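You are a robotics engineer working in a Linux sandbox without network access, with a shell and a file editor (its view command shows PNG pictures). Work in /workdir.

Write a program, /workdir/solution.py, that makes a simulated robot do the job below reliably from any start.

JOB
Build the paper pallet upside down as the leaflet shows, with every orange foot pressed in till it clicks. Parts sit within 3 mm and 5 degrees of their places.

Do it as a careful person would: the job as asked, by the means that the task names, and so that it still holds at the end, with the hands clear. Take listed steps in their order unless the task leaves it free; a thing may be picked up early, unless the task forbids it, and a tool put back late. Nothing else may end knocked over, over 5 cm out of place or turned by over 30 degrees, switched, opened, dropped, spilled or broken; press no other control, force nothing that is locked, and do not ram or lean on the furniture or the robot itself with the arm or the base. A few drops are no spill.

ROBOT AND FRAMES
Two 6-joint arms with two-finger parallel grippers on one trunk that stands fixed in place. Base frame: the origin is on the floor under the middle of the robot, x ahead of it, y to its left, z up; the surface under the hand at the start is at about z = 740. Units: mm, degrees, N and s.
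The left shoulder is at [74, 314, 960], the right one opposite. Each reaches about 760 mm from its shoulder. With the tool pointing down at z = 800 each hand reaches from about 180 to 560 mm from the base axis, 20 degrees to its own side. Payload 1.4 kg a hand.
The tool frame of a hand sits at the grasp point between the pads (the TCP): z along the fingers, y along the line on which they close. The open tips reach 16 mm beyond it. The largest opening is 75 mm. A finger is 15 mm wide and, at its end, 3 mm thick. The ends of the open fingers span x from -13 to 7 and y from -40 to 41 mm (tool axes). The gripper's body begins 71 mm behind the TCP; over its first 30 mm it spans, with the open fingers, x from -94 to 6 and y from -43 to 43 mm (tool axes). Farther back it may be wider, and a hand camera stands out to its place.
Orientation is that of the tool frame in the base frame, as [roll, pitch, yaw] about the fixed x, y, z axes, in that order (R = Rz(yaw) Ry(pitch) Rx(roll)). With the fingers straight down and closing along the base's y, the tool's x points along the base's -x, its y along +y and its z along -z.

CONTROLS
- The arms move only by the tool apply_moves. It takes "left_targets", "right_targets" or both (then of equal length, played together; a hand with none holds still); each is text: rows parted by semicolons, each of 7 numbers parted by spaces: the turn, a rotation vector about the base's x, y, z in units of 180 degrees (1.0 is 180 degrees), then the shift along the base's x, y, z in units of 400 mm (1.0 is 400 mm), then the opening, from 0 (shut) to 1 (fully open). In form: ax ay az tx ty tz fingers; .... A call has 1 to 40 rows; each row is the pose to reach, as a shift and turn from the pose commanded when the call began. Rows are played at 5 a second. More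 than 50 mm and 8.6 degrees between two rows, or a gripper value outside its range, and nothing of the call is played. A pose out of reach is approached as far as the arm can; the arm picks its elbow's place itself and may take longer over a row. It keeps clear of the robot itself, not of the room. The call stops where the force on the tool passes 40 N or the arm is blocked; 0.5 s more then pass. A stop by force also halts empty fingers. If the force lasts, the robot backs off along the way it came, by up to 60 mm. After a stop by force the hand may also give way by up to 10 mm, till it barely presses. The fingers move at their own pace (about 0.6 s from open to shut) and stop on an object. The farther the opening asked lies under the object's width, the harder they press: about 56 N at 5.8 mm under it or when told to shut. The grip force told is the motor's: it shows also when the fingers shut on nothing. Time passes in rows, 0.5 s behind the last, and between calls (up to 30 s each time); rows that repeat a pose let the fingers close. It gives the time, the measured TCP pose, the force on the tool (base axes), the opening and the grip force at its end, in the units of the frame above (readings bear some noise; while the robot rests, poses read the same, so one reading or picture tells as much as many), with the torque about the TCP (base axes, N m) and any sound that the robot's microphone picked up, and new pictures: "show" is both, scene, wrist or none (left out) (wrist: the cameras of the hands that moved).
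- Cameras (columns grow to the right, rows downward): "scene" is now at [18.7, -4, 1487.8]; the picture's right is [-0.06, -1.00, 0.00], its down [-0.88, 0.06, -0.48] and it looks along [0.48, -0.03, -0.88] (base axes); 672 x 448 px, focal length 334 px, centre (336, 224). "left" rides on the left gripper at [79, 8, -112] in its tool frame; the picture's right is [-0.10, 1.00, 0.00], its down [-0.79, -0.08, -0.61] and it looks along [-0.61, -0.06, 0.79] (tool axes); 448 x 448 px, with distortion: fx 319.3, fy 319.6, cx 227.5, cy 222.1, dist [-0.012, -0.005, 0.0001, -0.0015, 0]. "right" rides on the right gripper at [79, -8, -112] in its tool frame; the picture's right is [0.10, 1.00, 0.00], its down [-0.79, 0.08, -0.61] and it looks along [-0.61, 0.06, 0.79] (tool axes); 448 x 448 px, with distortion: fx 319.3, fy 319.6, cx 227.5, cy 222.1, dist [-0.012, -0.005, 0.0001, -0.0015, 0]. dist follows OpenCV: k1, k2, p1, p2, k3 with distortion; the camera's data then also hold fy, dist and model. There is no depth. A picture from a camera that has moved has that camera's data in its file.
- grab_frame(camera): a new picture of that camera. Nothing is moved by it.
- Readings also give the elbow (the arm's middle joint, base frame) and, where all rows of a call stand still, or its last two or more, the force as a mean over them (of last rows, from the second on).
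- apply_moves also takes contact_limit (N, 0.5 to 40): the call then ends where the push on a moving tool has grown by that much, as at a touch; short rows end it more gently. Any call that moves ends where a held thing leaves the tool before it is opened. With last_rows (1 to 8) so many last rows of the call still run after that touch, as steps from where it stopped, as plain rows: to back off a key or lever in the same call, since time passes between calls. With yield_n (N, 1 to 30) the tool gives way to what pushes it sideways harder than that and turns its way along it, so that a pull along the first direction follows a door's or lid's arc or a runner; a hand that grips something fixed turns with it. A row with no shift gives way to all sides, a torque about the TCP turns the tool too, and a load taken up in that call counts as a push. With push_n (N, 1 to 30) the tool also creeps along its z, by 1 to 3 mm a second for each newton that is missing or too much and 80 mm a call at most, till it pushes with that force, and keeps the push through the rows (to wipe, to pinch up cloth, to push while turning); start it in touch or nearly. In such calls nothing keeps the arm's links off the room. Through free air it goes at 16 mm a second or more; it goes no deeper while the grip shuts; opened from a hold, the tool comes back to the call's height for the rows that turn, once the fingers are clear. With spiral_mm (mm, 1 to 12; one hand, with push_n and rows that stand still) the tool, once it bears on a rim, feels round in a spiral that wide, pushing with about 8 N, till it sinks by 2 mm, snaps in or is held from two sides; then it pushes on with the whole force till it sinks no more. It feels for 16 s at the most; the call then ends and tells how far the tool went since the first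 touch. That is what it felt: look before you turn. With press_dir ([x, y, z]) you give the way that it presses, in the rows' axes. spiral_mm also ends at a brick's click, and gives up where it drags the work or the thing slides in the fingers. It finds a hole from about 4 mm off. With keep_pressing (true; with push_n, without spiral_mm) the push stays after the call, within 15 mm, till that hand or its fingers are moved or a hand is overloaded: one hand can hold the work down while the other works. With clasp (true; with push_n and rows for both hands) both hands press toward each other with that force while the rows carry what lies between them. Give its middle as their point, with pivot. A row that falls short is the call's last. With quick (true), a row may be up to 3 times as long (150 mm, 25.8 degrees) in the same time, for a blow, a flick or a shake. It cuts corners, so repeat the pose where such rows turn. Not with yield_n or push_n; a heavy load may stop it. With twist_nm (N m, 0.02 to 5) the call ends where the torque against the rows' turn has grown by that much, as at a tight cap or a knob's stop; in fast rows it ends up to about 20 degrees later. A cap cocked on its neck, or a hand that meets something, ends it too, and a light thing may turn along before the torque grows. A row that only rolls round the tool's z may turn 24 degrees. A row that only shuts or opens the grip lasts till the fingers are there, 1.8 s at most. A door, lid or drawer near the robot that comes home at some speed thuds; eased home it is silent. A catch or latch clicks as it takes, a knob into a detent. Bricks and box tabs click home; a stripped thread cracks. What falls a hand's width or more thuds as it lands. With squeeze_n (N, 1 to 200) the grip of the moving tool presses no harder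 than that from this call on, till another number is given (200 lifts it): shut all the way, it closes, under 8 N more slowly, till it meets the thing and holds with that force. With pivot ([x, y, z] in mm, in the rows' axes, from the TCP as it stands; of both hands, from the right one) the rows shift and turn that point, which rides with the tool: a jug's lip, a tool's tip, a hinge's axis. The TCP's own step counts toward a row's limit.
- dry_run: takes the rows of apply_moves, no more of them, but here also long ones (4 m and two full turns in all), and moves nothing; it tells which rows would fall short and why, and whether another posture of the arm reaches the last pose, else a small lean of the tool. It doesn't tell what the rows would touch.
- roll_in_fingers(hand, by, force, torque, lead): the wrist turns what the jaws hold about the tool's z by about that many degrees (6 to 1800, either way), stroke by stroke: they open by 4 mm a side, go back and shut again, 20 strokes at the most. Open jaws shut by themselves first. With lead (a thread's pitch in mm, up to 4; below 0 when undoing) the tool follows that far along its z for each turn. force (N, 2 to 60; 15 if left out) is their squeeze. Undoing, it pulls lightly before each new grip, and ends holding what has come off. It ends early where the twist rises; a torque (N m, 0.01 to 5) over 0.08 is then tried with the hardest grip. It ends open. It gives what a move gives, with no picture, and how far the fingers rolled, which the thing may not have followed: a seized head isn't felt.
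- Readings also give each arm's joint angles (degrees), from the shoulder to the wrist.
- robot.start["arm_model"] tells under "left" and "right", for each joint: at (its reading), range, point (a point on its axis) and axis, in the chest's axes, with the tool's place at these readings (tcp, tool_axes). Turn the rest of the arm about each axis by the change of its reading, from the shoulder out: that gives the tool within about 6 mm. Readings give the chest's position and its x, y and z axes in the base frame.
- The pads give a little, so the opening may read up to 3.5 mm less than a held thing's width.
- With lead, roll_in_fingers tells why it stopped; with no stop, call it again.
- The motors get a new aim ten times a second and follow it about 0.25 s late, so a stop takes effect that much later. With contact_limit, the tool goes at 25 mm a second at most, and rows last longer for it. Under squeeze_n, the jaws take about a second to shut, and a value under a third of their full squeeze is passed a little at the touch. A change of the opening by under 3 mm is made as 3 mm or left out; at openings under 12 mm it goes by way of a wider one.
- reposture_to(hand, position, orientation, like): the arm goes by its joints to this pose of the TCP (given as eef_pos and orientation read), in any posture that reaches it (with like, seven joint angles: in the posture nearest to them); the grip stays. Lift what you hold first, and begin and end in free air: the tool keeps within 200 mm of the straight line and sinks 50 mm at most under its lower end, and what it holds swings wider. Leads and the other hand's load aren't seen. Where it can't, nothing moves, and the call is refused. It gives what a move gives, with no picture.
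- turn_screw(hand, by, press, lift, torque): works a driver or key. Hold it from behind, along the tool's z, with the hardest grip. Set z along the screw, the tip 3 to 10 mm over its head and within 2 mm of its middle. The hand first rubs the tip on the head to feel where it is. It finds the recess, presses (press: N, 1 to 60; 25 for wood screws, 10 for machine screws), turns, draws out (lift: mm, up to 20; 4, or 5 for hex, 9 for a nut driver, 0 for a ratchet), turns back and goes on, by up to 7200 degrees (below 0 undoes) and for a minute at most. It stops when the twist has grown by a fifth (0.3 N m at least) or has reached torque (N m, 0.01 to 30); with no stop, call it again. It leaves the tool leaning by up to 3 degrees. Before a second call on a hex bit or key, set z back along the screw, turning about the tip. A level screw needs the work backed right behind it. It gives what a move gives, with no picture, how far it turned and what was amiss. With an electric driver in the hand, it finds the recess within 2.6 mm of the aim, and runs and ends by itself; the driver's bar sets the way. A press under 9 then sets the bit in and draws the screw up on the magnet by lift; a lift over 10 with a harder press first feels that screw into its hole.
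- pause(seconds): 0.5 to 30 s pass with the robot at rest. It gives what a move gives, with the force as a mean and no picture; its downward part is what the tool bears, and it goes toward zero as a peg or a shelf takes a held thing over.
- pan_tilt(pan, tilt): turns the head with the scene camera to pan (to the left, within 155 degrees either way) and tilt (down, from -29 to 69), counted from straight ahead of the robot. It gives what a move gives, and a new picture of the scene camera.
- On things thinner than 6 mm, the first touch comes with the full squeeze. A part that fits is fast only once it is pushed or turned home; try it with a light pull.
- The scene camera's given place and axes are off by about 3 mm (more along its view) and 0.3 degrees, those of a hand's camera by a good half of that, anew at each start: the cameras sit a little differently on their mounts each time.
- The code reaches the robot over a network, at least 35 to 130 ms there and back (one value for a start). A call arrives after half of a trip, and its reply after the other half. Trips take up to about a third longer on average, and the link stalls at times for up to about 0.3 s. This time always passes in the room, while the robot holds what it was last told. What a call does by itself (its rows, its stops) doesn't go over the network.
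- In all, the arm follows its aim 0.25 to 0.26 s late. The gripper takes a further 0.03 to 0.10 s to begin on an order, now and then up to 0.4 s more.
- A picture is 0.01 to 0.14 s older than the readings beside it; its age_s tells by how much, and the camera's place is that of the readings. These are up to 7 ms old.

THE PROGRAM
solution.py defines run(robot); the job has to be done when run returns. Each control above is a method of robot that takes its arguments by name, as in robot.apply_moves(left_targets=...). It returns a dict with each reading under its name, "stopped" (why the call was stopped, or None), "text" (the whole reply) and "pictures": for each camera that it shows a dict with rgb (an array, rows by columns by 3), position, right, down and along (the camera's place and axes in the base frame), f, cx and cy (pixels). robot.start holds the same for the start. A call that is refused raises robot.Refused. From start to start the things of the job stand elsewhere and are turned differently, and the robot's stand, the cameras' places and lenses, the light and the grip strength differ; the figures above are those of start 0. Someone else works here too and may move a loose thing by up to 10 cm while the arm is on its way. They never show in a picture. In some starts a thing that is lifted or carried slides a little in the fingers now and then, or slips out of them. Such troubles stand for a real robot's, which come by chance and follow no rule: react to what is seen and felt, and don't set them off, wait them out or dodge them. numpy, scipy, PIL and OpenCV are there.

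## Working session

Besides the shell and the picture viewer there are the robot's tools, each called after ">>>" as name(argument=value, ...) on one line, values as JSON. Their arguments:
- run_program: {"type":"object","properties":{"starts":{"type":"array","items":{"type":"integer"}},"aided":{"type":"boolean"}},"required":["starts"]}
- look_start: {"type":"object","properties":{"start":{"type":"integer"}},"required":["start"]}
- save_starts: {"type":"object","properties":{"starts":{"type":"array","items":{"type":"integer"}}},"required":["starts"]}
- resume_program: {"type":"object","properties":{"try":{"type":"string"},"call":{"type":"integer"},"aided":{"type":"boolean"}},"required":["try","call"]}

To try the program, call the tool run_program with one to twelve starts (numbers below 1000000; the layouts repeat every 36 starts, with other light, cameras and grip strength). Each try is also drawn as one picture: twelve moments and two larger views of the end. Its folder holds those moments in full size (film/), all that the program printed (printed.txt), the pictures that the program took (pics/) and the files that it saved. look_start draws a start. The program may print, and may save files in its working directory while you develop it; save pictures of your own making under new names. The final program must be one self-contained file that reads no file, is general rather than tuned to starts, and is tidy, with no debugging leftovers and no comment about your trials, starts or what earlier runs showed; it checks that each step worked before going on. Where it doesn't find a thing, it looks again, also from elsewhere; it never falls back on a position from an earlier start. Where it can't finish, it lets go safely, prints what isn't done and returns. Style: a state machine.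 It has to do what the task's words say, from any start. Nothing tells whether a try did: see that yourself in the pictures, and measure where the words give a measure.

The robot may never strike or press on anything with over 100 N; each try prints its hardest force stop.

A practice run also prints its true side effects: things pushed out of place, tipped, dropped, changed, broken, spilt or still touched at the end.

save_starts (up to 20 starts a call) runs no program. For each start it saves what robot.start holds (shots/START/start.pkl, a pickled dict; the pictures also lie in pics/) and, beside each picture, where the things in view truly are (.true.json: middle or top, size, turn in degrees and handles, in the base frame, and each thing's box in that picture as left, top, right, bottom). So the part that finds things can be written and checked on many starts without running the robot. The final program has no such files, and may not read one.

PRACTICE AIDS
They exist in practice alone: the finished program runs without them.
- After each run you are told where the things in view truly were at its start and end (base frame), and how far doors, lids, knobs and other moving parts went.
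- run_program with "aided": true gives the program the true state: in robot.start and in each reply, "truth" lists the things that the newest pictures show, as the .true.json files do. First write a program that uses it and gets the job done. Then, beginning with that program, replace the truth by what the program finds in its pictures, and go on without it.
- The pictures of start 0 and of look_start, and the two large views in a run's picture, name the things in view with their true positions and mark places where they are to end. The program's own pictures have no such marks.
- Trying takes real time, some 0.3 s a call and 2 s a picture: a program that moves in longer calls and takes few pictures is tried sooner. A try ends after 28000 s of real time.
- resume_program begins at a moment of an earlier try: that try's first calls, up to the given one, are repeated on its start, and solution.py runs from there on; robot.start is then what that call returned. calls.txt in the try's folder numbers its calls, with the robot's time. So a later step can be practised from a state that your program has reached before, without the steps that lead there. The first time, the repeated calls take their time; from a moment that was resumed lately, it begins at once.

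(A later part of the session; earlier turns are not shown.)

View /workdir/dev/a.png

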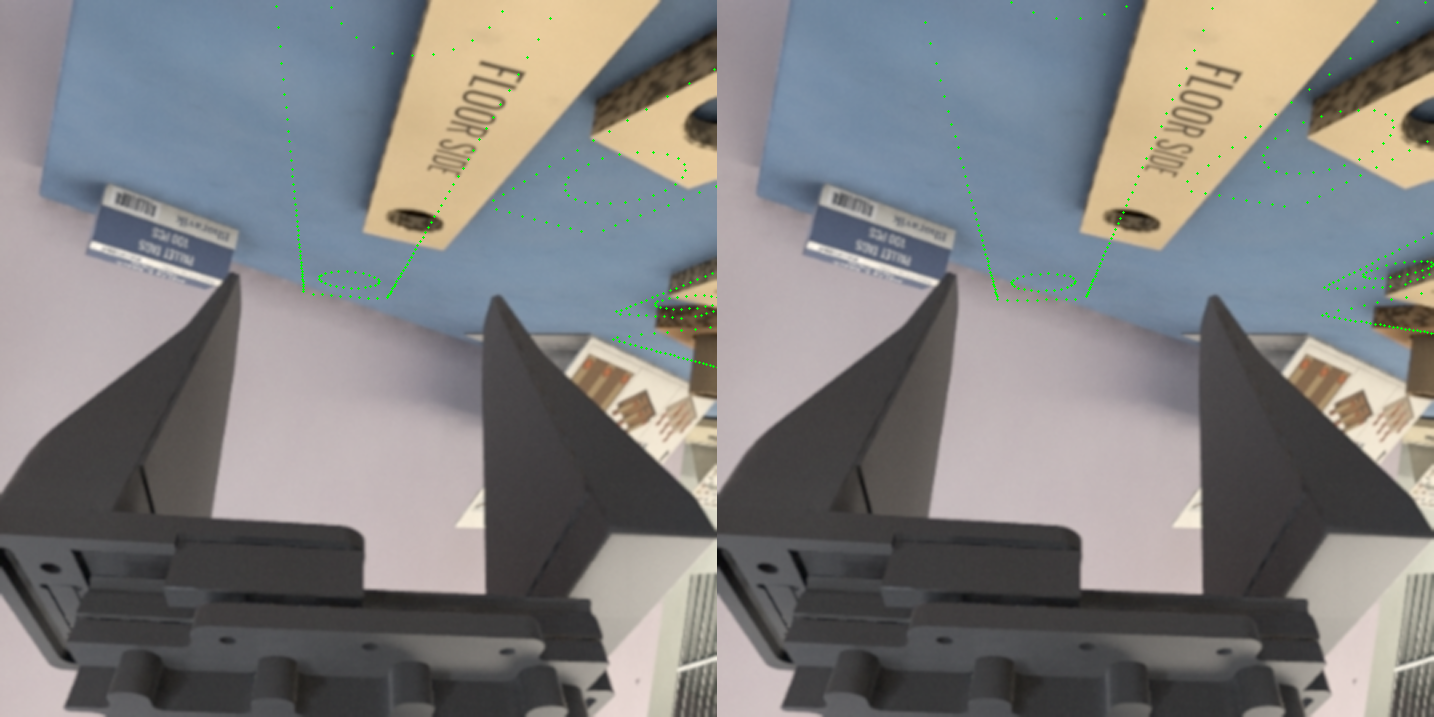

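```bash
cd /workdir && ls && wc -l src/*.py && ls runs | tail -30
```

```text
data
dev
pics
runs
shots
solution.py
src
start0
   150 src/a_geom.py
   222 src/b_arm.py
   186 src/c_parts.py
   293 src/d_view.py
   169 src/e_plan.py
   144 src/f_survey.py
   233 src/g_pallet.py
   235 src/h_planner.py
   317 src/i_hand.py
   188 src/j_job.py
  2137 total
011_start67
011_start68
011_start69
011_start70
011_start71
012_start6
013_start6
014_start6
014_start9
015_start6
016_start6
016_start9
017_start6
017_start9
018_start6
018_start9
019_start6
019_start9
020_start0
020_start15
020_start4
020_start9
021_start0
021_start1
021_start12
021_start14
021_start18
021_start2
021_start8
021_start9
```

```bash
cd /workdir && cat src/a_geom.py src/b_arm.py
```

```text
import math
from contextlib import suppress

import cv2
import numpy as np
from scipy.spatial.transform import Rotation

UP = np.array([0.0, 0.0, 1.0])


# ---------------------------------------------------------------- geometry
# Poses are 4 x 4 matrices; lengths are in mm and angles in degrees.

def unit(v):
    v = np.asarray(v, float)
    return v / np.maximum(np.linalg.norm(v, axis=-1, keepdims=True), 1e-9)


def rot_x(a):
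    c, s = math.cos(math.radians(a)), math.sin(math.radians(a))
    return np.array([[1.0, 0, 0], [0, c, -s], [0, s, c]])


def rot_y(a):
    c, s = math.cos(math.radians(a)), math.sin(math.radians(a))
    return np.array([[c, 0, s], [0, 1.0, 0], [-s, 0, c]])


def rot_z(a):
    c, s = math.cos(math.radians(a)), math.sin(math.radians(a))
    return np.array([[c, -s, 0], [s, c, 0], [0, 0, 1.0]])


def rot(vector):
    return cv2.Rodrigues(np.radians(np.asarray(vector, float)))[0]


def turn_of(matrix):
    return Rotation.from_matrix(matrix[:3, :3]).as_rotvec(degrees=True)


def pose(place=(0, 0, 0), turn=None):
    out = np.eye(4)
    out[:3, 3] = place
    if turn is not None:
        out[:3, :3] = turn
    return out


def inverse(T):
    return pose(-T[:3, :3].T @ T[:3, 3], T[:3, :3].T)


def carry(T, points):
    return np.asarray(points, float) @ T[:3, :3].T + T[:3, 3]


def shifted(T, by):
    return pose(T[:3, 3] + by, T[:3, :3])


def nudged(T, twist):
    """T shifted and turned about its origin, both in the outer frame's axes."""
    return pose(T[:3, 3] + twist[:3], rot(twist[3:]) @ T[:3, :3])


def twist_between(start, end):
    return np.r_[end[:3, 3] - start[:3, 3], turn_of(end[:3, :3] @ start[:3, :3].T)]


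def angle_between(a, b):
    return math.degrees(math.acos(min(1.0, max(-1.0, float(unit(a) @ unit(b))))))


def heading(v):
    return math.degrees(math.atan2(v[1], v[0]))


def swing(a, b):
    """The least turn that takes direction a to direction b."""
    return rot(unit(np.cross(a, b)) * angle_between(a, b))


# -------------------------------------------------------------- kinematics

SIDES = {"left": 1, "right": -1}
JOINT_LOW = np.array([-148.0, -88, 2, -88, 2, -118])
JOINT_HIGH = np.array([173.0, 118, 175, 88, 178, 118])
SHOULDER_OUT, UPPER_ARM, FOREARM, WRIST = 20.0, 264.0, np.array([-60.0, 0, 245]), 73.75
TCP_FROM_WRIST = np.array([44.0, 0, 166.57])
FOREARM_LENGTH = float(np.linalg.norm(FOREARM))
FOREARM_BEND = math.degrees(math.atan2(-FOREARM[0], FOREARM[2]))
LONGEST_REACH = UPPER_ARM + FOREARM_LENGTH - 1.8


def arm_base(side):
    return np.array([60.0, 300.0 * SIDES[side], 960.0])


def arm_chain(side, q):
    """The tool's pose and the places of shoulder, elbow and both wrist joints."""
    sign = SIDES[side]
    plane = rot_z(-sign * q[0])
    shoulder = arm_base(side) + plane[:, 0] * SHOULDER_OUT
    elbow = shoulder + plane @ rot_y(q[1])[:, 2] * UPPER_ARM
    pitch = elbow + plane @ rot_y(q[1] + q[2]) @ FOREARM
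    turn = plane @ rot_y(q[1] + q[2] + q[3])
    wrist = pitch + turn[:, 2] * WRIST
    turn = turn @ rot_x(-sign * (q[4] - 90)) @ rot_z(-sign * q[5])
    return pose(wrist + turn @ TCP_FROM_WRIST, turn), np.array([shoulder, elbow, pitch, wrist])


def forward(side, q):
    return arm_chain(side, q)[0]


def arm_plane(side, T):
    """For tool poses: the arm's azimuth, the wrist's pitch, and how far out and up the forearm's end lies."""
    R = T[..., :3, :3]
    wrist = T[..., :3, 3] - R @ TCP_FROM_WRIST - arm_base(side)
    azimuth = np.arctan2(wrist[..., 1], wrist[..., 0])
    pitch = np.arctan2(R[..., 0, 2] * np.cos(azimuth) + R[..., 1, 2] * np.sin(azimuth), R[..., 2, 2]) % (2 * np.pi)
    out = np.hypot(wrist[..., 0], wrist[..., 1]) - SHOULDER_OUT - WRIST * np.sin(pitch)
    return azimuth, pitch, out, wrist[..., 2] - WRIST * np.cos(pitch)


def overreach(side, T):
    """The shifts by which tool poses lie beyond the arm's reach."""
    azimuth, _, out, up = arm_plane(side, T)
    excess = np.maximum(1 - LONGEST_REACH / np.hypot(out, up), 0)
    return np.stack([out * np.cos(azimuth), out * np.sin(azimuth), up], axis=-1) * excess[..., None]


def backward(side, T):
    """Joint angles, elbow up, for a tool pose or a stack of them; beyond reach the arm falls short."""
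    sign = SIDES[side]
    azimuth, pitch, out, up = arm_plane(side, T)
    across = T[..., 1, :3] * np.cos(azimuth)[..., None] - T[..., 0, :3] * np.sin(azimuth)[..., None]
    span = np.clip(np.hypot(out, up), 50, LONGEST_REACH)
    elbow = np.arccos((span ** 2 - UPPER_ARM ** 2 - FOREARM_LENGTH ** 2) / (2 * UPPER_ARM * FOREARM_LENGTH))
    shoulder = np.arctan2(out, up) - np.arctan2(FOREARM_LENGTH * np.sin(elbow), UPPER_ARM + FOREARM_LENGTH * np.cos(elbow))
    elbow = elbow + math.radians(FOREARM_BEND)
    return np.degrees(np.stack([-sign * azimuth, shoulder, elbow, pitch - shoulder - elbow,
                                np.pi / 2 + sign * np.arcsin(np.clip(across[..., 2], -1, 1)),
                                -sign * np.arctan2(across[..., 0], across[..., 1])], axis=-1))


def joint_room(q):
    """Degrees left to the nearest joint stop."""
    return np.minimum(q - JOINT_LOW, JOINT_HIGH - q).min(axis=-1)


# --------------------------------------------------------------------- arm

class Calibration:
    """Kalman filter on how the true tool pose differs from the one that is read.

    State: joint offsets (6), passing joint errors (6), base shift and tilt (6),
    tool shift and turn (6), sag of shoulder, elbow and wrist (3) and more or less backlash (6).
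    """

    PASSING = slice(6, 12)
    SPREAD = np.r_[1, 1.5, 2, 2, 2, 3, [0.18] * 6, 6, 6, 3, 0.3, 0.3, 0.01, 2, 2, 2, 0.3, 0.3, 0.01, 1, 1, 0.7,
                   [0.08] * 6]
    BACKLASH = np.array([0.17, 0.07, 0.07, 0.09, 0.09, 0.09])

    def __init__(self, side):
        self.side = side
        self.x = np.zeros(len(self.SPREAD))
        self.P = np.diag(self.SPREAD ** 2)

    @property
    def backlash(self):
        return np.maximum(self.BACKLASH + self.x[27:], 0)

    def _joint_errors(self, q, way, x):
        sag = np.sin(np.radians(np.cumsum(q[1:4]) - [0, FOREARM_BEND, 0]))
        return x[:6] + x[self.PASSING] - (self.BACKLASH + x[27:]) * way + np.r_[0, x[24:27] * sag, 0, 0]

    def _frames(self, x):
        base = pose(arm_base(self.side))
        return nudged(base, x[12:18]) @ inverse(base), nudged(np.eye(4), x[18:24])

    def tool(self, q, way=0, x=None):
        """True tool pose at the readings q, reached with the joints moving that way."""
        x = self.x if x is None else x
        base, tool = self._frames(x)
        return base @ forward(self.side, q + self._joint_errors(q, way, x)) @ tool

    def nominal(self, T):
        base, tool = self._frames(self.x)
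        return inverse(base) @ T @ inverse(tool)

    def joints(self, T):
        """The readings at which the tool truly has the pose T (or a stack of poses)."""
        true = backward(self.side, self.nominal(T))
        sag = np.sin(np.radians(np.cumsum(true[..., 1:4], axis=-1) - [0, FOREARM_BEND, 0]))
        q = true - self.x[:6] - self.x[self.PASSING]
        q[..., 1:4] -= self.x[24:27] * sag
        return q

    def travelled(self, by):
        keep = np.ones(len(self.x))
        keep[self.PASSING] = np.exp(-np.abs(by).max() / 40 - np.minimum(np.abs(by), 1) * 0.1)
        self.x *= keep
        self.P = self.P * np.outer(keep, keep) + np.diag((1 - keep ** 2) * self.SPREAD ** 2)

    def _slope(self, q, way):
        here = self.tool(q, way)
        steps = np.eye(len(self.x)) * 0.01
        return np.array([twist_between(here, self.tool(q, way, self.x + s)) for s in steps]).T / 0.01

    def doubt(self, q, way):
        slope = self._slope(q, way)
        return slope @ self.P @ slope.T

    def learn(self, q, way, seen, doubt_after):
        """Takes in a tool pose and its covariance that were fitted from the present doubt."""
        slope = self._slope(q, way)
        before = slope @ self.P @ slope.T
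        gain = self.P @ slope.T @ np.linalg.inv(before)
        for _ in range(3):
            self.x = self.x + gain @ twist_between(self.tool(q, way), seen)
        self.P = self.P - gain @ (before - doubt_after) @ gain.T


class Mishap(Exception):
    """A step did not go as meant."""


class Link:
    """The robot's controls, with the last readings and all that was heard."""

    def __init__(self, robot):
        self.robot, self.reply, self.sounds, self.arms = robot, robot.start, [], []

    def call(self, name, **arguments):
        reply = getattr(self.robot, name)(**arguments)
        logcall(name, arguments, reply)  #DEV
        if reply.get("heard"):
            self.sounds.append(str(reply["heard"]))
        if "left_eef_pos" in reply:
            self.reply = reply
            for arm in self.arms:
                arm.refresh()
        return reply

    def view(self, camera):
        return View(self.call("grab_frame", camera=camera)["pictures"][camera])


class Arm:
    """Moves one arm by true tool poses, leading each joint by what its friction holds back."""

    STIFFNESS = np.array([80.0, 80, 80, 10, 10, 10])

    def __init__(self, link, side):
        self.link, self.side = link, side
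        self.calibration = Calibration(side)
        self.q = self._read_joints()
        self.aim, self.aim_known = self.q.copy(), True
        self.way = np.zeros(6)
        self.bias = np.array([0, -0.2, -0.1, -0.1, 0, 0])
        self.drag = np.array([0.45, 1.2, 0.8, 0.8, 0.65, 0.6])
        self.opening = 75.0
        link.arms.append(self)

    def _read_joints(self):
        return np.delete(np.array(self.link.reply[self.side + "_joint angles"], float), 2)

    def refresh(self):
        """Takes the joints from the pose reading, which is finer than the joint readings."""
        read = self._read_joints()
        fine = backward(self.side, self.read_pose())
        q = np.clip(fine, read - 0.06, read + 0.06) if np.all(np.abs(fine - read) < 1) else read
        self.calibration.travelled(np.where(np.abs(q - self.q) > 0.1, q - self.q, 0))
        self.way = np.clip(self.way + (q - self.q) / 0.2, -1, 1)
        self.q = q

    def read_pose(self):
        reply = self.link.reply
        turn = Rotation.from_euler("xyz", reply[self.side + "_orientation"], degrees=True)
        return pose(reply[self.side + "_eef_pos"], turn.as_matrix())

    @property
    def tool(self):
        return self.calibration.tool(self.q, self.way)

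    @property
    def width(self):
        return self.link.reply[self.side + "_width"]

    @property
    def force(self):
        return np.array(self.link.reply[self.side + "_force"])

    def _rows_between(self, last, aim):
        count = 1
        while True:
            rows = [last + (aim - last) * k / count for k in range(count + 1)]
            poses = [forward(self.side, row) for row in rows]
            steps = np.array([twist_between(a, b) for a, b in zip(poses, poses[1:])])
            excess = max(np.linalg.norm(steps[:, :3], axis=1).max() / 48, np.linalg.norm(steps[:, 3:], axis=1).max() / 8.4)
            if excess <= 1:
                return rows[1:]
            count = max(count + 1, int(count * excess))

    def play(self, aims, **options):
        """Plays joint aims as rows."""
        rows = [row for last, aim in zip([self.aim] + list(aims), aims) for row in self._rows_between(last, aim)]
        for first in range(0, len(rows), 40):
            batch, origin = rows[first:first + 40], forward(self.side, self.aim)
            steps = [twist_between(origin, forward(self.side, aim)) for aim in batch]
            text = "; ".join(" ".join("%.5f" % v for v in (*s[3:] / 180, *s[:3] / 400, self.opening / 75)) for s in steps)
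            reply = self.link.call("apply_moves", **{self.side + "_targets": text}, **options)
            self.aim = batch[-1]
            if reply["stopped"] or any("out of reach" in key for key in reply):
                self.aim, self.aim_known = self.q + self.bias, False
                raise Mishap("the %s arm stopped: %s" % (self.side, reply["stopped"] or "out of reach"))

    def lead(self, q):
        """How far each joint's aim has to run ahead of it; the shoulder rubs harder the more it bears."""
        out = np.linalg.norm(arm_chain(self.side, q)[1][3, :2] - arm_base(self.side)[:2])
        return self.drag * [1, max(out, 230) / 340, 1, 1, 1, 1]

    def follow(self, path, rest=1, free=True):
        """Leads the joints through these angles; in free air it learns from where they come to rest."""
        play = self.calibration.backlash
        aims, last, way, run = [], self.q - play * self.way, self.way * 0.6, np.zeros(6)
        for q in path:
            moving = np.abs(q - last) > 0.08
            run = np.where(moving, np.where(run * (q - last) > 0, run, 0) + q - last, run)
            way, last = np.where(moving, np.sign(q - last), way), np.where(moving, q, last)
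            aims.append(np.clip(last + self.bias + way * (self.lead(q) + play), JOINT_LOW + 0.3, JOINT_HIGH - 0.3))
        self.play(aims + aims[-1:] * rest)
        self.way = np.where(np.abs(run) > 0.35, np.sign(run), self.way)
        if free and self.aim_known:
            miss = np.where(np.abs(way) == 1, np.clip(last + way * play - self.q, -1, 1), 0)
            self.bias += 0.3 * miss
            self.drag = np.clip(self.drag + 0.08 * way * miss, 0.2, 1.8)
        elif free:
            self.aim, self.aim_known = self.q + self.bias + way * self.lead(self.q), True

    def line(self, start, goal, step):
        """Joint angles along the straight way between two tool poses."""
        twist = twist_between(start, goal)
        count = int(max(np.linalg.norm(twist[:3]), 4 * np.linalg.norm(twist[3:])) / step) + 1
        return list(self.calibration.joints(np.array([nudged(start, twist * k / count) for k in range(1, count + 1)])))

    def glide(self, goal, step=12.0, free=True):
        self.follow(self.line(self.tool, goal, step), free=free)

    def descend(self, goal, height):
        """Comes down to a pose from this height, each time in the same way, so that its miss repeats."""
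        top = raised(goal, height)
        rise = self.line(self.tool, raised(self.tool, max(0.0, top[2, 3] - self.tool[2, 3])), 12)
        way_down = self.line(top, goal, 3.5)
        start = self.calibration.joints(top)
        still = np.abs(way_down[-1] - start) < 0.4
        aside = start - 0.8 * still * np.where(way_down[-1] - start < -0.05, -1, 1)
        self.follow(rise + [aside, aside, start] + way_down, free=False)

    def bearing(self, force):
        """The change of the joints' aims that makes the tool bear down with this force where it stands."""
        here = forward(self.side, self.q)
        rises = np.array([forward(self.side, self.q + step)[2, 3] - here[2, 3] for step in np.eye(6) * 0.01])
        change = np.degrees(-force * rises / 1000 / math.radians(0.01) / self.STIFFNESS)
        return np.r_[change[:3], np.clip(change[3:], -6, 6)]

    def grip(self, opening, rows=4, **options):
        self.opening = opening
        self.play([self.aim] * rows, **options)
```

```bash
cd /workdir && cat src/c_parts.py src/d_view.py
```

```text
# ------------------------------------------------------------------- parts
# Each part's frame lies in its middle. Solids are (half sizes, centre height, round).

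TABLE = 740.0
CORE_RADIUS, CORE_BORE, CORE_HALF = 22.0, 18.0, 30.0
SHAFT_RADIUS, FLANGE_RADIUS, FOOT_HALF, FLANGE_UNDER = 16.8, 24.0, 41.0, 29.0
DECK_HALF, RUNNER_HALF = np.array([200.0, 150, 10]), np.array([150.0, 29, 8])
COLUMNS, HOLE_OUT = (-160.0, 0.0, 160.0), 110.0
HOLES = [(x, y) for x in COLUMNS for y in (-HOLE_OUT, HOLE_OUT)]
RECESS_DEPTH, RECESS_RADIUS, DISC_RADIUS = 10.0, 23.3, 16.3
RUNNER_HOLE, CHAMFER, RUNNER_BORE_DEPTH = 18.2, 1.2, 6.0

# For each kind, the ways it can rest: the tilt of its axis and the height of its middle.
RESTS = {"deck": [(0, DECK_HALF[2])], "runner": [(0, RUNNER_HALF[2])], "core": [(0, CORE_HALF), (90, CORE_RADIUS)],
         "foot": [(0, FOOT_HALF), (84.1, 21.0), (180, FOOT_HALF)]}

SOLIDS = {
    "deck": [(DECK_HALF, 0.0, False)],
    "runner": [(RUNNER_HALF, 0.0, False)],
    "core": [(np.array([CORE_RADIUS, CORE_RADIUS, CORE_HALF]), 0.0, True)],
    "foot": [(np.array([SHAFT_RADIUS, SHAFT_RADIUS, 35.0]), -6.0, True),
             (np.array([FLANGE_RADIUS, FLANGE_RADIUS, 6.0]), 35.0, True)],
}

# Kinds of edge, by what tells their inner side from their outer side, and the pixels by which blur shifts each.
WARM, BRIGHT, DISC, ORANGE, GLOSS, PALE, TUBE, BORE = EDGE_KINDS = range(8)
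BLEED = np.array([0.2, -0.2, 0.0, 0.0, 0.1, 0.3, 0.0, -0.2])


def circle(centre, radius, count, kind, inward=False):
    angle = (np.arange(count) + 0.5) * 2 * np.pi / count
    out = np.c_[np.cos(angle), np.sin(angle), np.zeros(count)]
    return np.c_[centre + radius * out, np.cross(UP, out), -out if inward else out, np.full(count, kind)]


def segment(start, end, outward, spacing, kind):
    start, end = np.asarray(start, float), np.asarray(end, float)
    count = max(2, int(np.linalg.norm(end - start) / spacing))
    along = (np.arange(count)[:, None] + 0.5) / count
    return np.c_[start + (end - start) * along, np.tile(np.r_[unit(end - start), unit(outward), kind], (count, 1))]


def rays_hit(solids, eye, points, grow=0.0, beyond=np.inf):
    """Which rays from the eye meet the solids, no farther than so much beyond their point."""
    way = points - eye
    reach = 1 + beyond / np.linalg.norm(way, axis=1)
    way = np.where(np.abs(way) < 1e-6, 1e-6, way)
    hit = np.zeros(len(points), bool)
    for half, height, is_round in solids:
        origin = eye - [0, 0, height]
        a, b = (-half - grow - origin) / way, (half + grow - origin) / way
        near, far = np.minimum(a, b).max(axis=1), np.maximum(a, b).min(axis=1)
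        if is_round:
            square = (way[:, :2] ** 2).sum(axis=1)
            middle = -(way[:, :2] @ origin[:2]) / square
            room = middle ** 2 - (origin[:2] @ origin[:2] - (half[0] + grow) ** 2) / square
            span = np.sqrt(np.maximum(room, 0))
            near, far = np.maximum(near, middle - span), np.minimum(far, middle + span)
        hit |= (near < far) & (far > 0) & (near < reach)
    return hit


class Part:
    """A thing on the table: its kind, its pose and the solids that it fills."""

    def __init__(self, kind, at, solids=None):
        self.kind, self.at = kind, at
        self.solids = solids or SOLIDS[kind]
        self.failures = 0

    @property
    def place(self):
        return self.at[:3, 3]

    @property
    def axis(self):
        return self.at[:3, 2]

    def distance(self, points):
        """Signed distance of points from the part's surface."""
        local = (points - self.place) @ self.at[:3, :3]
        best = np.inf
        for half, height, is_round in self.solids:
            gap = np.abs(local - [0, 0, height]) - half
            if is_round:
                gap = np.stack([np.hypot(local[..., 0], local[..., 1]) - half[0], gap[..., 2]], axis=-1)
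            best = np.minimum(best, np.linalg.norm(np.maximum(gap, 0), axis=-1) + np.minimum(gap.max(axis=-1), 0))
        return best

    def hulls(self):
        """For each solid, points whose convex hull it is."""
        out = []
        for half, height, is_round in self.solids:
            ring = circle(0, 1, 16, 0)[:, :2] if is_round else np.array([[1, 1], [1, -1], [-1, 1], [-1, -1]])
            points = np.array([(x, y, z) for x, y in ring for z in (-1, 1)]) * half + height * UP
            out.append(carry(self.at, points))
        return out

    @property
    def bottom(self):
        return min(hull[:, 2].min() for hull in self.hulls())

    def at_rest(self, floor):
        """The pose in which the part comes to rest when it is let go on a level surface."""
        lean = angle_between(self.axis, UP)
        lean = min(lean, 180 - lean) if self.kind == "core" else lean
        tilt, height = min(RESTS[self.kind], key=lambda rest: abs(rest[0] - lean))
        way = self.axis if 0 < tilt < 180 else self.at[:3, 0]
        return pose(np.r_[self.place[:2], floor + height], rot_z(heading(way)) @ rot_y(tilt))

    def bounds(self):
        """The lowest and the highest corner of a box round the part."""
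        half = np.max([half + abs(height) * UP for half, height, _ in self.solids], axis=0)
        reach = np.abs(self.at[:3, :3]) @ half
        return self.place - reach, self.place + reach

    def hides(self, eye, points, grow, beyond):
        back = inverse(self.at)
        return rays_hit(self.solids, carry(back, eye), carry(back, points), grow, beyond)

    def edges(self, eye):
        """Points, directions, outward normals and kinds of the edges seen from the eye."""
        local_eye = carry(inverse(self.at), eye)
        rows = getattr(self, "_%s_edges" % self.kind)(local_eye)
        turn = self.at[:3, :3].T
        points, along = carry(self.at, rows[:, :3]), rows[:, 3:6] @ turn
        normal = unit(np.cross(points - eye, along))
        normal *= np.where((normal * (rows[:, 6:9] @ turn)).sum(axis=1) < 0, -1, 1)[:, None]
        return points, along, normal, rows[:, 9].astype(int)

    @staticmethod
    def _board_edges(half, eye, spacing, free_kind):
        rows = []
        for out in np.array([[1.0, 0, 0], [-1, 0, 0], [0, 1, 0], [0, -1, 0]]):
            middle, run = (out + UP) * half, np.cross(UP, out) * (half - 3)
            wall_seen = (eye - middle) @ out > 0.1 * abs(eye[2])
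            rows.append(segment(middle - run, middle + run, out, spacing, BRIGHT if wall_seen else free_kind))
        return rows

    def _deck_edges(self, eye):
        rows = self._board_edges(DECK_HALF, eye, 10, WARM)
        for hole in [np.array([x, y, DECK_HALF[2]]) for x, y in HOLES]:
            disc = circle(hole - RECESS_DEPTH * UP, DISC_RADIUS, 24, DISC, inward=True)
            at_mouth = disc[:, :3] + (eye - disc[:, :3]) * RECESS_DEPTH / (eye[2] - disc[0, 2])
            rows.append(disc[np.linalg.norm(at_mouth - hole, axis=1) < RECESS_RADIUS - 1.5])
            if np.linalg.norm(eye - hole) < 260:
                rows.append(circle(hole, RECESS_RADIUS, 24, BRIGHT, inward=True))
        return np.vstack(rows)

    def _runner_edges(self, eye):
        rows = self._board_edges(RUNNER_HALF, eye, 6, PALE)
        for x in (-HOLE_OUT, HOLE_OUT):
            rows.append(circle(np.array([x, 0, RUNNER_HALF[2] - CHAMFER / 2]), RUNNER_HOLE + CHAMFER / 2, 24, PALE, inward=True))
        return np.vstack(rows)

    def _outline(self, eye, rims, tubes, kind):
        """The outline of a round part with these rims (height, radius) and walls (from, to, radius)."""
        rows = [circle(height * UP, radius, 32, kind) for height, radius in rims]
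        away = max(np.hypot(eye[0], eye[1]), 1e-6)
        for low, high, radius in tubes:
            if away > radius + 1:
                for sense in (-1, 1):
                    out = rot_z(heading(eye) + sense * math.degrees(math.acos(radius / away)))[:, 0]
                    rows.append(segment(radius * out + low * UP, radius * out + high * UP, out, 4, kind))
        rows = np.vstack(rows)
        normal = unit(np.cross(rows[:, :3] - eye, rows[:, 3:6]))
        normal *= np.sign((normal * (rows[:, :3] - np.clip(rows[:, 2:3], -25, 35) * UP)).sum(axis=1))[:, None]
        rows[:, 6:9] = normal
        return rows[~rays_hit(self.solids, eye, rows[:, :3] + 1.4 * normal)]

    def _core_edges(self, eye):
        rows = [self._outline(eye, [(-CORE_HALF, CORE_RADIUS), (CORE_HALF, CORE_RADIUS)],
                              [(-CORE_HALF, CORE_HALF, CORE_RADIUS)], TUBE)]
        if abs(eye[2]) - CORE_HALF > 0.3 * np.hypot(eye[0], eye[1]):
            rows.append(circle(np.sign(eye[2]) * (CORE_HALF - 0.7) * UP, CORE_BORE, 28, BORE, inward=True))
        return np.vstack(rows)

    def _foot_edges(self, eye):
        rims = [(-FOOT_HALF, SHAFT_RADIUS - 1.5), (FLANGE_UNDER, FLANGE_RADIUS), (FOOT_HALF - 1, FLANGE_RADIUS - 0.3)]
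        tubes = [(-FOOT_HALF + 4, FLANGE_UNDER, SHAFT_RADIUS), (FLANGE_UNDER, FOOT_HALF - 1, FLANGE_RADIUS)]
        rows = self._outline(eye, rims, tubes, ORANGE)
        if eye[2] > FOOT_HALF:
            rows[rows[:, 2] == FOOT_HALF - 1, 9] = GLOSS
        return rows


# ---------------------------------------------------------------- pictures

def paint(plane, pixels, value):
    """Fills the convex hull of these pixels."""
    cv2.fillConvexPoly(plane, cv2.convexHull(np.round(pixels * 8).astype(np.int32)), value, shift=3)


class View:
    """A picture with its camera's lens and pose, and its colours made independent of brightness."""

    def __init__(self, picture):
        axes = np.array([picture["right"], picture["down"], picture["along"]], float).T
        self.camera = pose(picture["position"], Rotation.from_matrix(axes).as_matrix())
        self.focus = float(picture["f"])
        self.lens = np.array([[self.focus, 0, picture["cx"]], [0, picture.get("fy", self.focus), picture["cy"]], [0, 0, 1]])
        self.bend = np.array(picture.get("dist", np.zeros(5)), float)
        self.rgb = self._balanced(cv2.GaussianBlur(np.asarray(picture["rgb"], np.float32), (0, 0), 0.6))
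        self.free = np.zeros(self.rgb.shape[:2], np.uint8)
        self.free[2:-2, 2:-2] = 1
        log = np.log(self.rgb + 6)
        self.warmth = log[..., 0] - log[..., 2]
        self.redness = log[..., 0] - log[..., 1]
        self.light = log[..., 1]

    @staticmethod
    def _balanced(rgb):
        """Takes out the colour cast, as far as the blue table shows it."""
        red, green, blue = np.log(rgb[::3, ::3].reshape(-1, 3).T + 6)
        table = (red - blue < -0.1) & (red - green < -0.03) & (green > 3.3)
        if table.sum() < 600:
            return rgb
        warmer = np.clip(-0.37 - np.percentile((red - blue)[table], 25), -0.08, 0.2)
        redder = np.clip(-0.19 - np.percentile((red - green)[table], 25), -0.04, 0.08)
        return rgb * np.exp([redder, 0, redder - warmer]).astype(np.float32)

    @property
    def eye(self):
        return self.camera[:3, 3]

    def pixels(self, points):
        local = (points - self.eye) @ self.camera[:3, :3]
        depth = np.maximum(local[..., 2], 1)
        x, y = np.clip(local[..., 0] / depth, -2, 2), np.clip(local[..., 1] / depth, -2, 2)
        k1, k2, p1, p2, k3 = self.bend
        r = x * x + y * y
        scale = 1 + r * (k1 + r * (k2 + r * k3))
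        bent = np.stack([x * scale + 2 * p1 * x * y + p2 * (r + 2 * x * x),
                         y * scale + 2 * p2 * x * y + p1 * (r + 2 * y * y)], axis=-1)
        return bent * np.diag(self.lens)[:2] + self.lens[:2, 2]

    def rays(self, pixels):
        flat = cv2.undistortPoints(np.asarray(pixels, float).reshape(-1, 1, 2), self.lens, self.bend)[:, 0]
        return unit(np.c_[flat, np.ones(len(flat))]) @ self.camera[:3, :3].T

    def on_level(self, pixels, height):
        rays = self.rays(pixels)
        return self.eye + rays * ((height - self.eye[2]) / np.minimum(rays[:, 2], -0.05))[:, None]

    @staticmethod
    def sample(plane, pixels, mode=cv2.INTER_LINEAR):
        grid = np.ascontiguousarray(pixels if pixels.ndim == 3 else pixels[None], np.float32)
        values = cv2.remap(plane, grid, None, mode)
        return values if pixels.ndim == 3 else values[0]

    def sees(self, pixels):
        return self.sample(self.free, pixels, cv2.INTER_NEAREST) > 0

    def shape_of(self, hulls):
        """The mask of the pixels that these convex hulls cover."""
        mask = np.zeros_like(self.free)
        for hull in hulls:
            paint(mask, self.pixels(hull), 1)
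        return mask

    def covered_by(self, part):
        """The mask of the pixels that a part covers; one can see through a runner's holes."""
        mask = self.shape_of(part.hulls())
        for x in (-HOLE_OUT, HOLE_OUT) if part.kind == "runner" else ():
            top, bottom = (self.shape_of([carry(part.at, circle(np.array([x, 0, z]), RUNNER_HOLE, 24, 0)[:, :3])])
                           for z in (RUNNER_HALF[2], RUNNER_BORE_DEPTH - RUNNER_HALF[2]))
            mask[(top & bottom) > 0] = 0
        return mask

    def edge_offsets(self, points, normals, kinds, reach):
        """Seeks each edge across its run. Gives which were found, and how far outward they lie, in pixels."""
        at = self.pixels(points)
        out = unit(self.pixels(points + 0.1 * normals) - at)
        steps = np.arange(-reach - 2.5, reach + 2.6, 0.5)
        line = at[:, None] + out[:, None] * steps[:, None]
        beside = np.c_[-out[:, 1], out[:, 0]][:, None]
        profile = sum(self.sample(self.rgb, line + k * beside) for k in (-1, 0, 1)) / 3
        free = self.sees(line)
        inner = (profile[:, :-10] + profile[:, 1:-9] + profile[:, 2:-8] + profile[:, 3:-7]) / 4
        outer = (profile[:, 7:-3] + profile[:, 8:-2] + profile[:, 9:-1] + profile[:, 10:]) / 4
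        score = edge_scores(np.log(inner + 6), np.log(outer + 6), kinds) * (free[:, :-10] & free[:, 10:])
        best = (score * (1 - 0.4 * (steps[5:-5] / reach) ** 2)).argmax(axis=1)
        each = np.arange(len(points))
        slope = ((profile[:, :-2] - profile[:, 2:]) * (inner - outer)[each, best][:, None]).sum(axis=2)
        near = best[:, None] + 4 + np.arange(-3, 4)
        weight = np.maximum(slope[each[:, None], near], 0) ** 2 + 1e-9
        contrast = np.log((inner[each, best].sum(axis=1) + 18) / (outer[each, best].sum(axis=1) + 18))
        offset = (weight * steps[1:-1][near]).sum(axis=1) / weight.sum(axis=1) - BLEED[kinds] - 0.25 * contrast
        found = self.rays(at + out * offset[:, None])
        return score[each, best] > 0.12, self.focus * (found * normals).sum(axis=1)


def ramp(value, low, high):
    return np.clip((value - low) / (high - low), 0, 1)


def edge_scores(inner, outer, kinds):
    """How well the step between two log colours suits each kind of edge."""
    step = inner - outer
    warmer, redder, brighter = step[..., 0] - step[..., 2], step[..., 0] - step[..., 1], step[..., 1]
    warmth, redness = inner[..., 0] - inner[..., 2], inner[..., 0] - inner[..., 1]
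    card = ramp(warmth, 0.1, 0.3) * ramp(redness, 0.62, 0.5)
    orange, pink = ramp(redness, 0.35, 0.5) * 1.5 * redder, 1.5 * redness - 0.5 * warmth
    glare = np.maximum(3.75 * redder - 1.25 * warmer, 0.5 * brighter) * ramp(pink, -0.02, 0.06) * ramp(warmth, 0.1, 0.25)
    choices = {
        WARM: card * (0.8 * warmer + 0.3 * step[..., 0]),
        BRIGHT: card * brighter,
        DISC: card * warmer,
        ORANGE: orange,
        GLOSS: np.maximum(orange, glare),
        PALE: card * (0.8 * brighter + 0.25 * step[..., 0]),
        TUBE: card * np.maximum(warmer, 0.6 * np.abs(brighter) + np.maximum(redder, -2.2 * redder)),
        BORE: card * brighter * ramp(warmth - warmer, 0.0, 0.15),
    }
    return np.choose(kinds[:, None], [choices[kind] for kind in EDGE_KINDS])


class Freedom:
    """A way in which parts may lie off their assumed poses: twists about a centre, scaled to one sigma."""

    def __init__(self, parts, centre, twists):
        self.parts, self.centre, self.twists = parts, np.array(centre, float), np.array(twists, float).reshape(-1, 6).T

    @classmethod
    def level(cls, parts, shift, turn, lift=0.0, tilt=0.0):
        spread = np.diag([shift, shift, lift, tilt, tilt, turn])
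        return cls(parts, parts[0].place, spread[np.diag(spread) > 0])

    def motion(self, amounts):
        return nudged(pose(self.centre), self.twists @ amounts) @ pose(-self.centre)

    def velocities(self, points):
        turns = np.radians(self.twists[3:].T)
        return self.twists[:3].T + np.cross(turns, (points - self.centre)[:, None])


class Fit:
    """Fits the edges of parts to a picture. A freedom whose parts are None belongs to the camera."""

    EDGE_NOISE = 0.8

    def __init__(self, view, parts, freedoms, screens=()):
        self.view, self.parts, self.freedoms, self.screens = view, parts, freedoms, list(screens)
        self.first_camera = view.camera.copy()
        self.first_poses = [part.at.copy() for part in parts]
        ends = np.cumsum([0] + [f.twists.shape[1] for f in freedoms])
        self.spans = [slice(a, b) for a, b in zip(ends, ends[1:])]
        self.amounts = np.zeros(ends[-1])
        self.doubt = np.eye(ends[-1])
        self.shown, self.matched = np.zeros(len(parts)), np.zeros(len(parts))

    def apply(self, amounts):
        self.amounts = amounts
        self.view.camera = self.first_camera
        for part, at in zip(self.parts, self.first_poses):
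            part.at = at
        for freedom, span in list(zip(self.freedoms, self.spans))[::-1]:
            motion = freedom.motion(amounts[span])
            if freedom.parts is None:
                self.view.camera = motion @ self.view.camera
            for part in freedom.parts or ():
                part.at = motion @ part.at

    def undo(self):
        self.apply(np.zeros(len(self.amounts)))

    def visible_edges(self):
        """Edge points in sight with their normals, kinds, parts' numbers and velocities per freedom."""
        eye, found = self.view.eye, []
        for number, part in enumerate(self.parts):
            points, _, normals, kinds = part.edges(eye)
            keep = self.view.sees(self.view.pixels(points)) if len(points) else np.zeros(0, bool)
            if not keep.any():
                continue
            points, normals, kinds = points[keep], normals[keep], kinds[keep]
            keep = np.ones(len(points), bool)
            for other in self.parts + self.screens:
                if other is not part:
                    alike = other.kind == part.kind and part.kind != "runner"
                    keep &= ~other.hides(eye, points, -0.5 if other.kind == "deck" else 1.5, np.inf if alike else -2.5)
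            speeds = np.zeros((len(points), len(self.amounts), 3))
            for freedom, span in zip(self.freedoms, self.spans):
                if freedom.parts is None:
                    speeds[:, span] = -freedom.velocities(points)
                elif part in freedom.parts:
                    speeds[:, span] = freedom.velocities(points)
            found.append([a[keep] for a in (points, normals, kinds, np.full(len(points), number), speeds)])
        if sum(len(f[0]) for f in found) < 6:
            return None
        return [np.concatenate(column) for column in zip(*found)]

    def search(self, blur=3.0, rounds=6):
        """Finds the rough match from far off, by the colours on either side of the edges."""
        view, random = self.view, np.random.default_rng(0)
        planes = np.dstack([ramp(view.warmth, 0.15, 0.45) * ramp(view.redness, 0.62, 0.5), ramp(view.redness, 0.45, 0.6),
                            0.7 * view.light]).astype(np.float32)
        weights = {WARM: (1, 0, 0.2), BRIGHT: (0.3, 0, 0.8), DISC: (1, 0, 0), ORANGE: (0, 1, 0),
                   GLOSS: (0, 1, 0.3), PALE: (0.5, 0, 0.8), TUBE: (1, 0, 0), BORE: (0, 0, 0.8)}
        weights = np.array([weights[kind] for kind in EDGE_KINDS], np.float32)
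        best = self.amounts[None] + random.normal(size=(900, len(self.amounts)))
        best[0] = self.amounts
        for round_ in range(rounds):
            edges = self.visible_edges()
            if edges is None:
                return self
            points, normals, kinds, _, speeds = edges
            width = max(1.0, blur * 0.8 ** round_)
            soft = cv2.GaussianBlur(planes, (0, 0), width * 0.7)
            out = unit(view.pixels(points + 0.1 * normals) - view.pixels(points)) * (width + 0.5)
            at = view.pixels(points + np.tensordot(best - self.amounts, speeds, (1, 1)))
            step = ((view.sample(soft, at - out) - view.sample(soft, at + out)) * weights[kinds]).sum(axis=2)
            score = (np.clip(step, -0.3, 0.7) * (view.sees(at - out) & view.sees(at + out))).sum(axis=1)
            best = best[np.argsort(0.25 * (best ** 2).sum(axis=1) - score)[:16]]
            self.apply(best[0])
            picks = random.integers(0, 16, (3, 250))
            best = np.vstack([best, best[picks[0]] + 0.6 * (best[picks[1]] - best[picks[2]])
                              + random.normal(size=(250, len(self.amounts))) * 0.25 * 0.6 ** round_])
        return self

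    def refine(self, reaches=(6, 4, 3, 2, 2)):
        """Robust least squares on the edges found within these numbers of pixels."""
        prior = np.eye(len(self.amounts))
        for reach in reaches:
            edges = self.visible_edges()
            if edges is None:
                self.shown[:], self.matched[:], self.doubt = 0, 0, prior
                break
            points, normals, kinds, owners, speeds = edges
            found, offsets = self.view.edge_offsets(points, normals, kinds, reach)
            scale = self.view.focus / np.linalg.norm(points - self.view.eye, axis=1)
            slopes = (speeds * normals[:, None]).sum(axis=2) * scale[:, None]
            step = np.zeros(len(self.amounts))
            for width in (reach, reach * 0.6, reach * 0.4, max(reach * 0.3, 1.0)):
                weight = found / (1 + ((offsets - slopes @ step) / width) ** 2) ** 2 / self.EDGE_NOISE ** 2
                self.doubt = np.linalg.inv(slopes.T @ (slopes * weight[:, None]) + prior)
                step = self.doubt @ (slopes.T @ (weight * offsets) - self.amounts)
            self.apply(self.amounts + step)
            good = found & (np.abs(offsets - slopes @ step) < 1.0)
            behind = self.view.sample(self.view.warmth, self.view.pixels(points + 3 * normals / scale[:, None]))
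            telling = np.where((kinds == TUBE) & (behind > 0.15), 0.3, 1)
            self.shown = np.bincount(owners, telling, len(self.parts))
            self.matched = np.bincount(owners, telling * good, len(self.parts))
            self.debug = (points, normals, kinds, owners, found, offsets - slopes @ step)  #DEV
        return self

    def share(self, part):
        """The share of the part's visible edges that were matched."""
        number = self.parts.index(part)
        return self.matched[number] / max(self.shown[number], 8)

    def count(self, part):
        return self.matched[self.parts.index(part)]

    def contradicts(self, part):
        """Whether much of the part should be in sight, and isn't there."""
        return self.shown[self.parts.index(part)] >= 25 and self.share(part) < 0.35

    def covariance(self, freedom):
        span = self.spans[self.freedoms.index(freedom)]
        return freedom.twists @ self.doubt[span, span] @ freedom.twists.T


def best_fit(view, part, freedoms, screens):
    """Fits one part with ever wider freedoms till it matches, searching for the last; gives the share matched."""
    start, best = part.at, (0.0, part.at)
    for freedom in freedoms:
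        part.at = start
        fit = Fit(view, [part], [freedom], screens)
        share = (fit.search() if freedom is freedoms[-1] else fit).refine((5, 4, 3, 2, 2)).share(part)
        say("      fit", round(share, 2), fit.shown, twist_between(start, part.at))  #DEV
        if share > best[0] + 0.07:
            best = (share, part.at)
            note("part", view, fit)  #DEV
        if best[0] > 0.8:
            break
    part.at = best[1] if best[0] > 0.45 else start
    return best[0]
```

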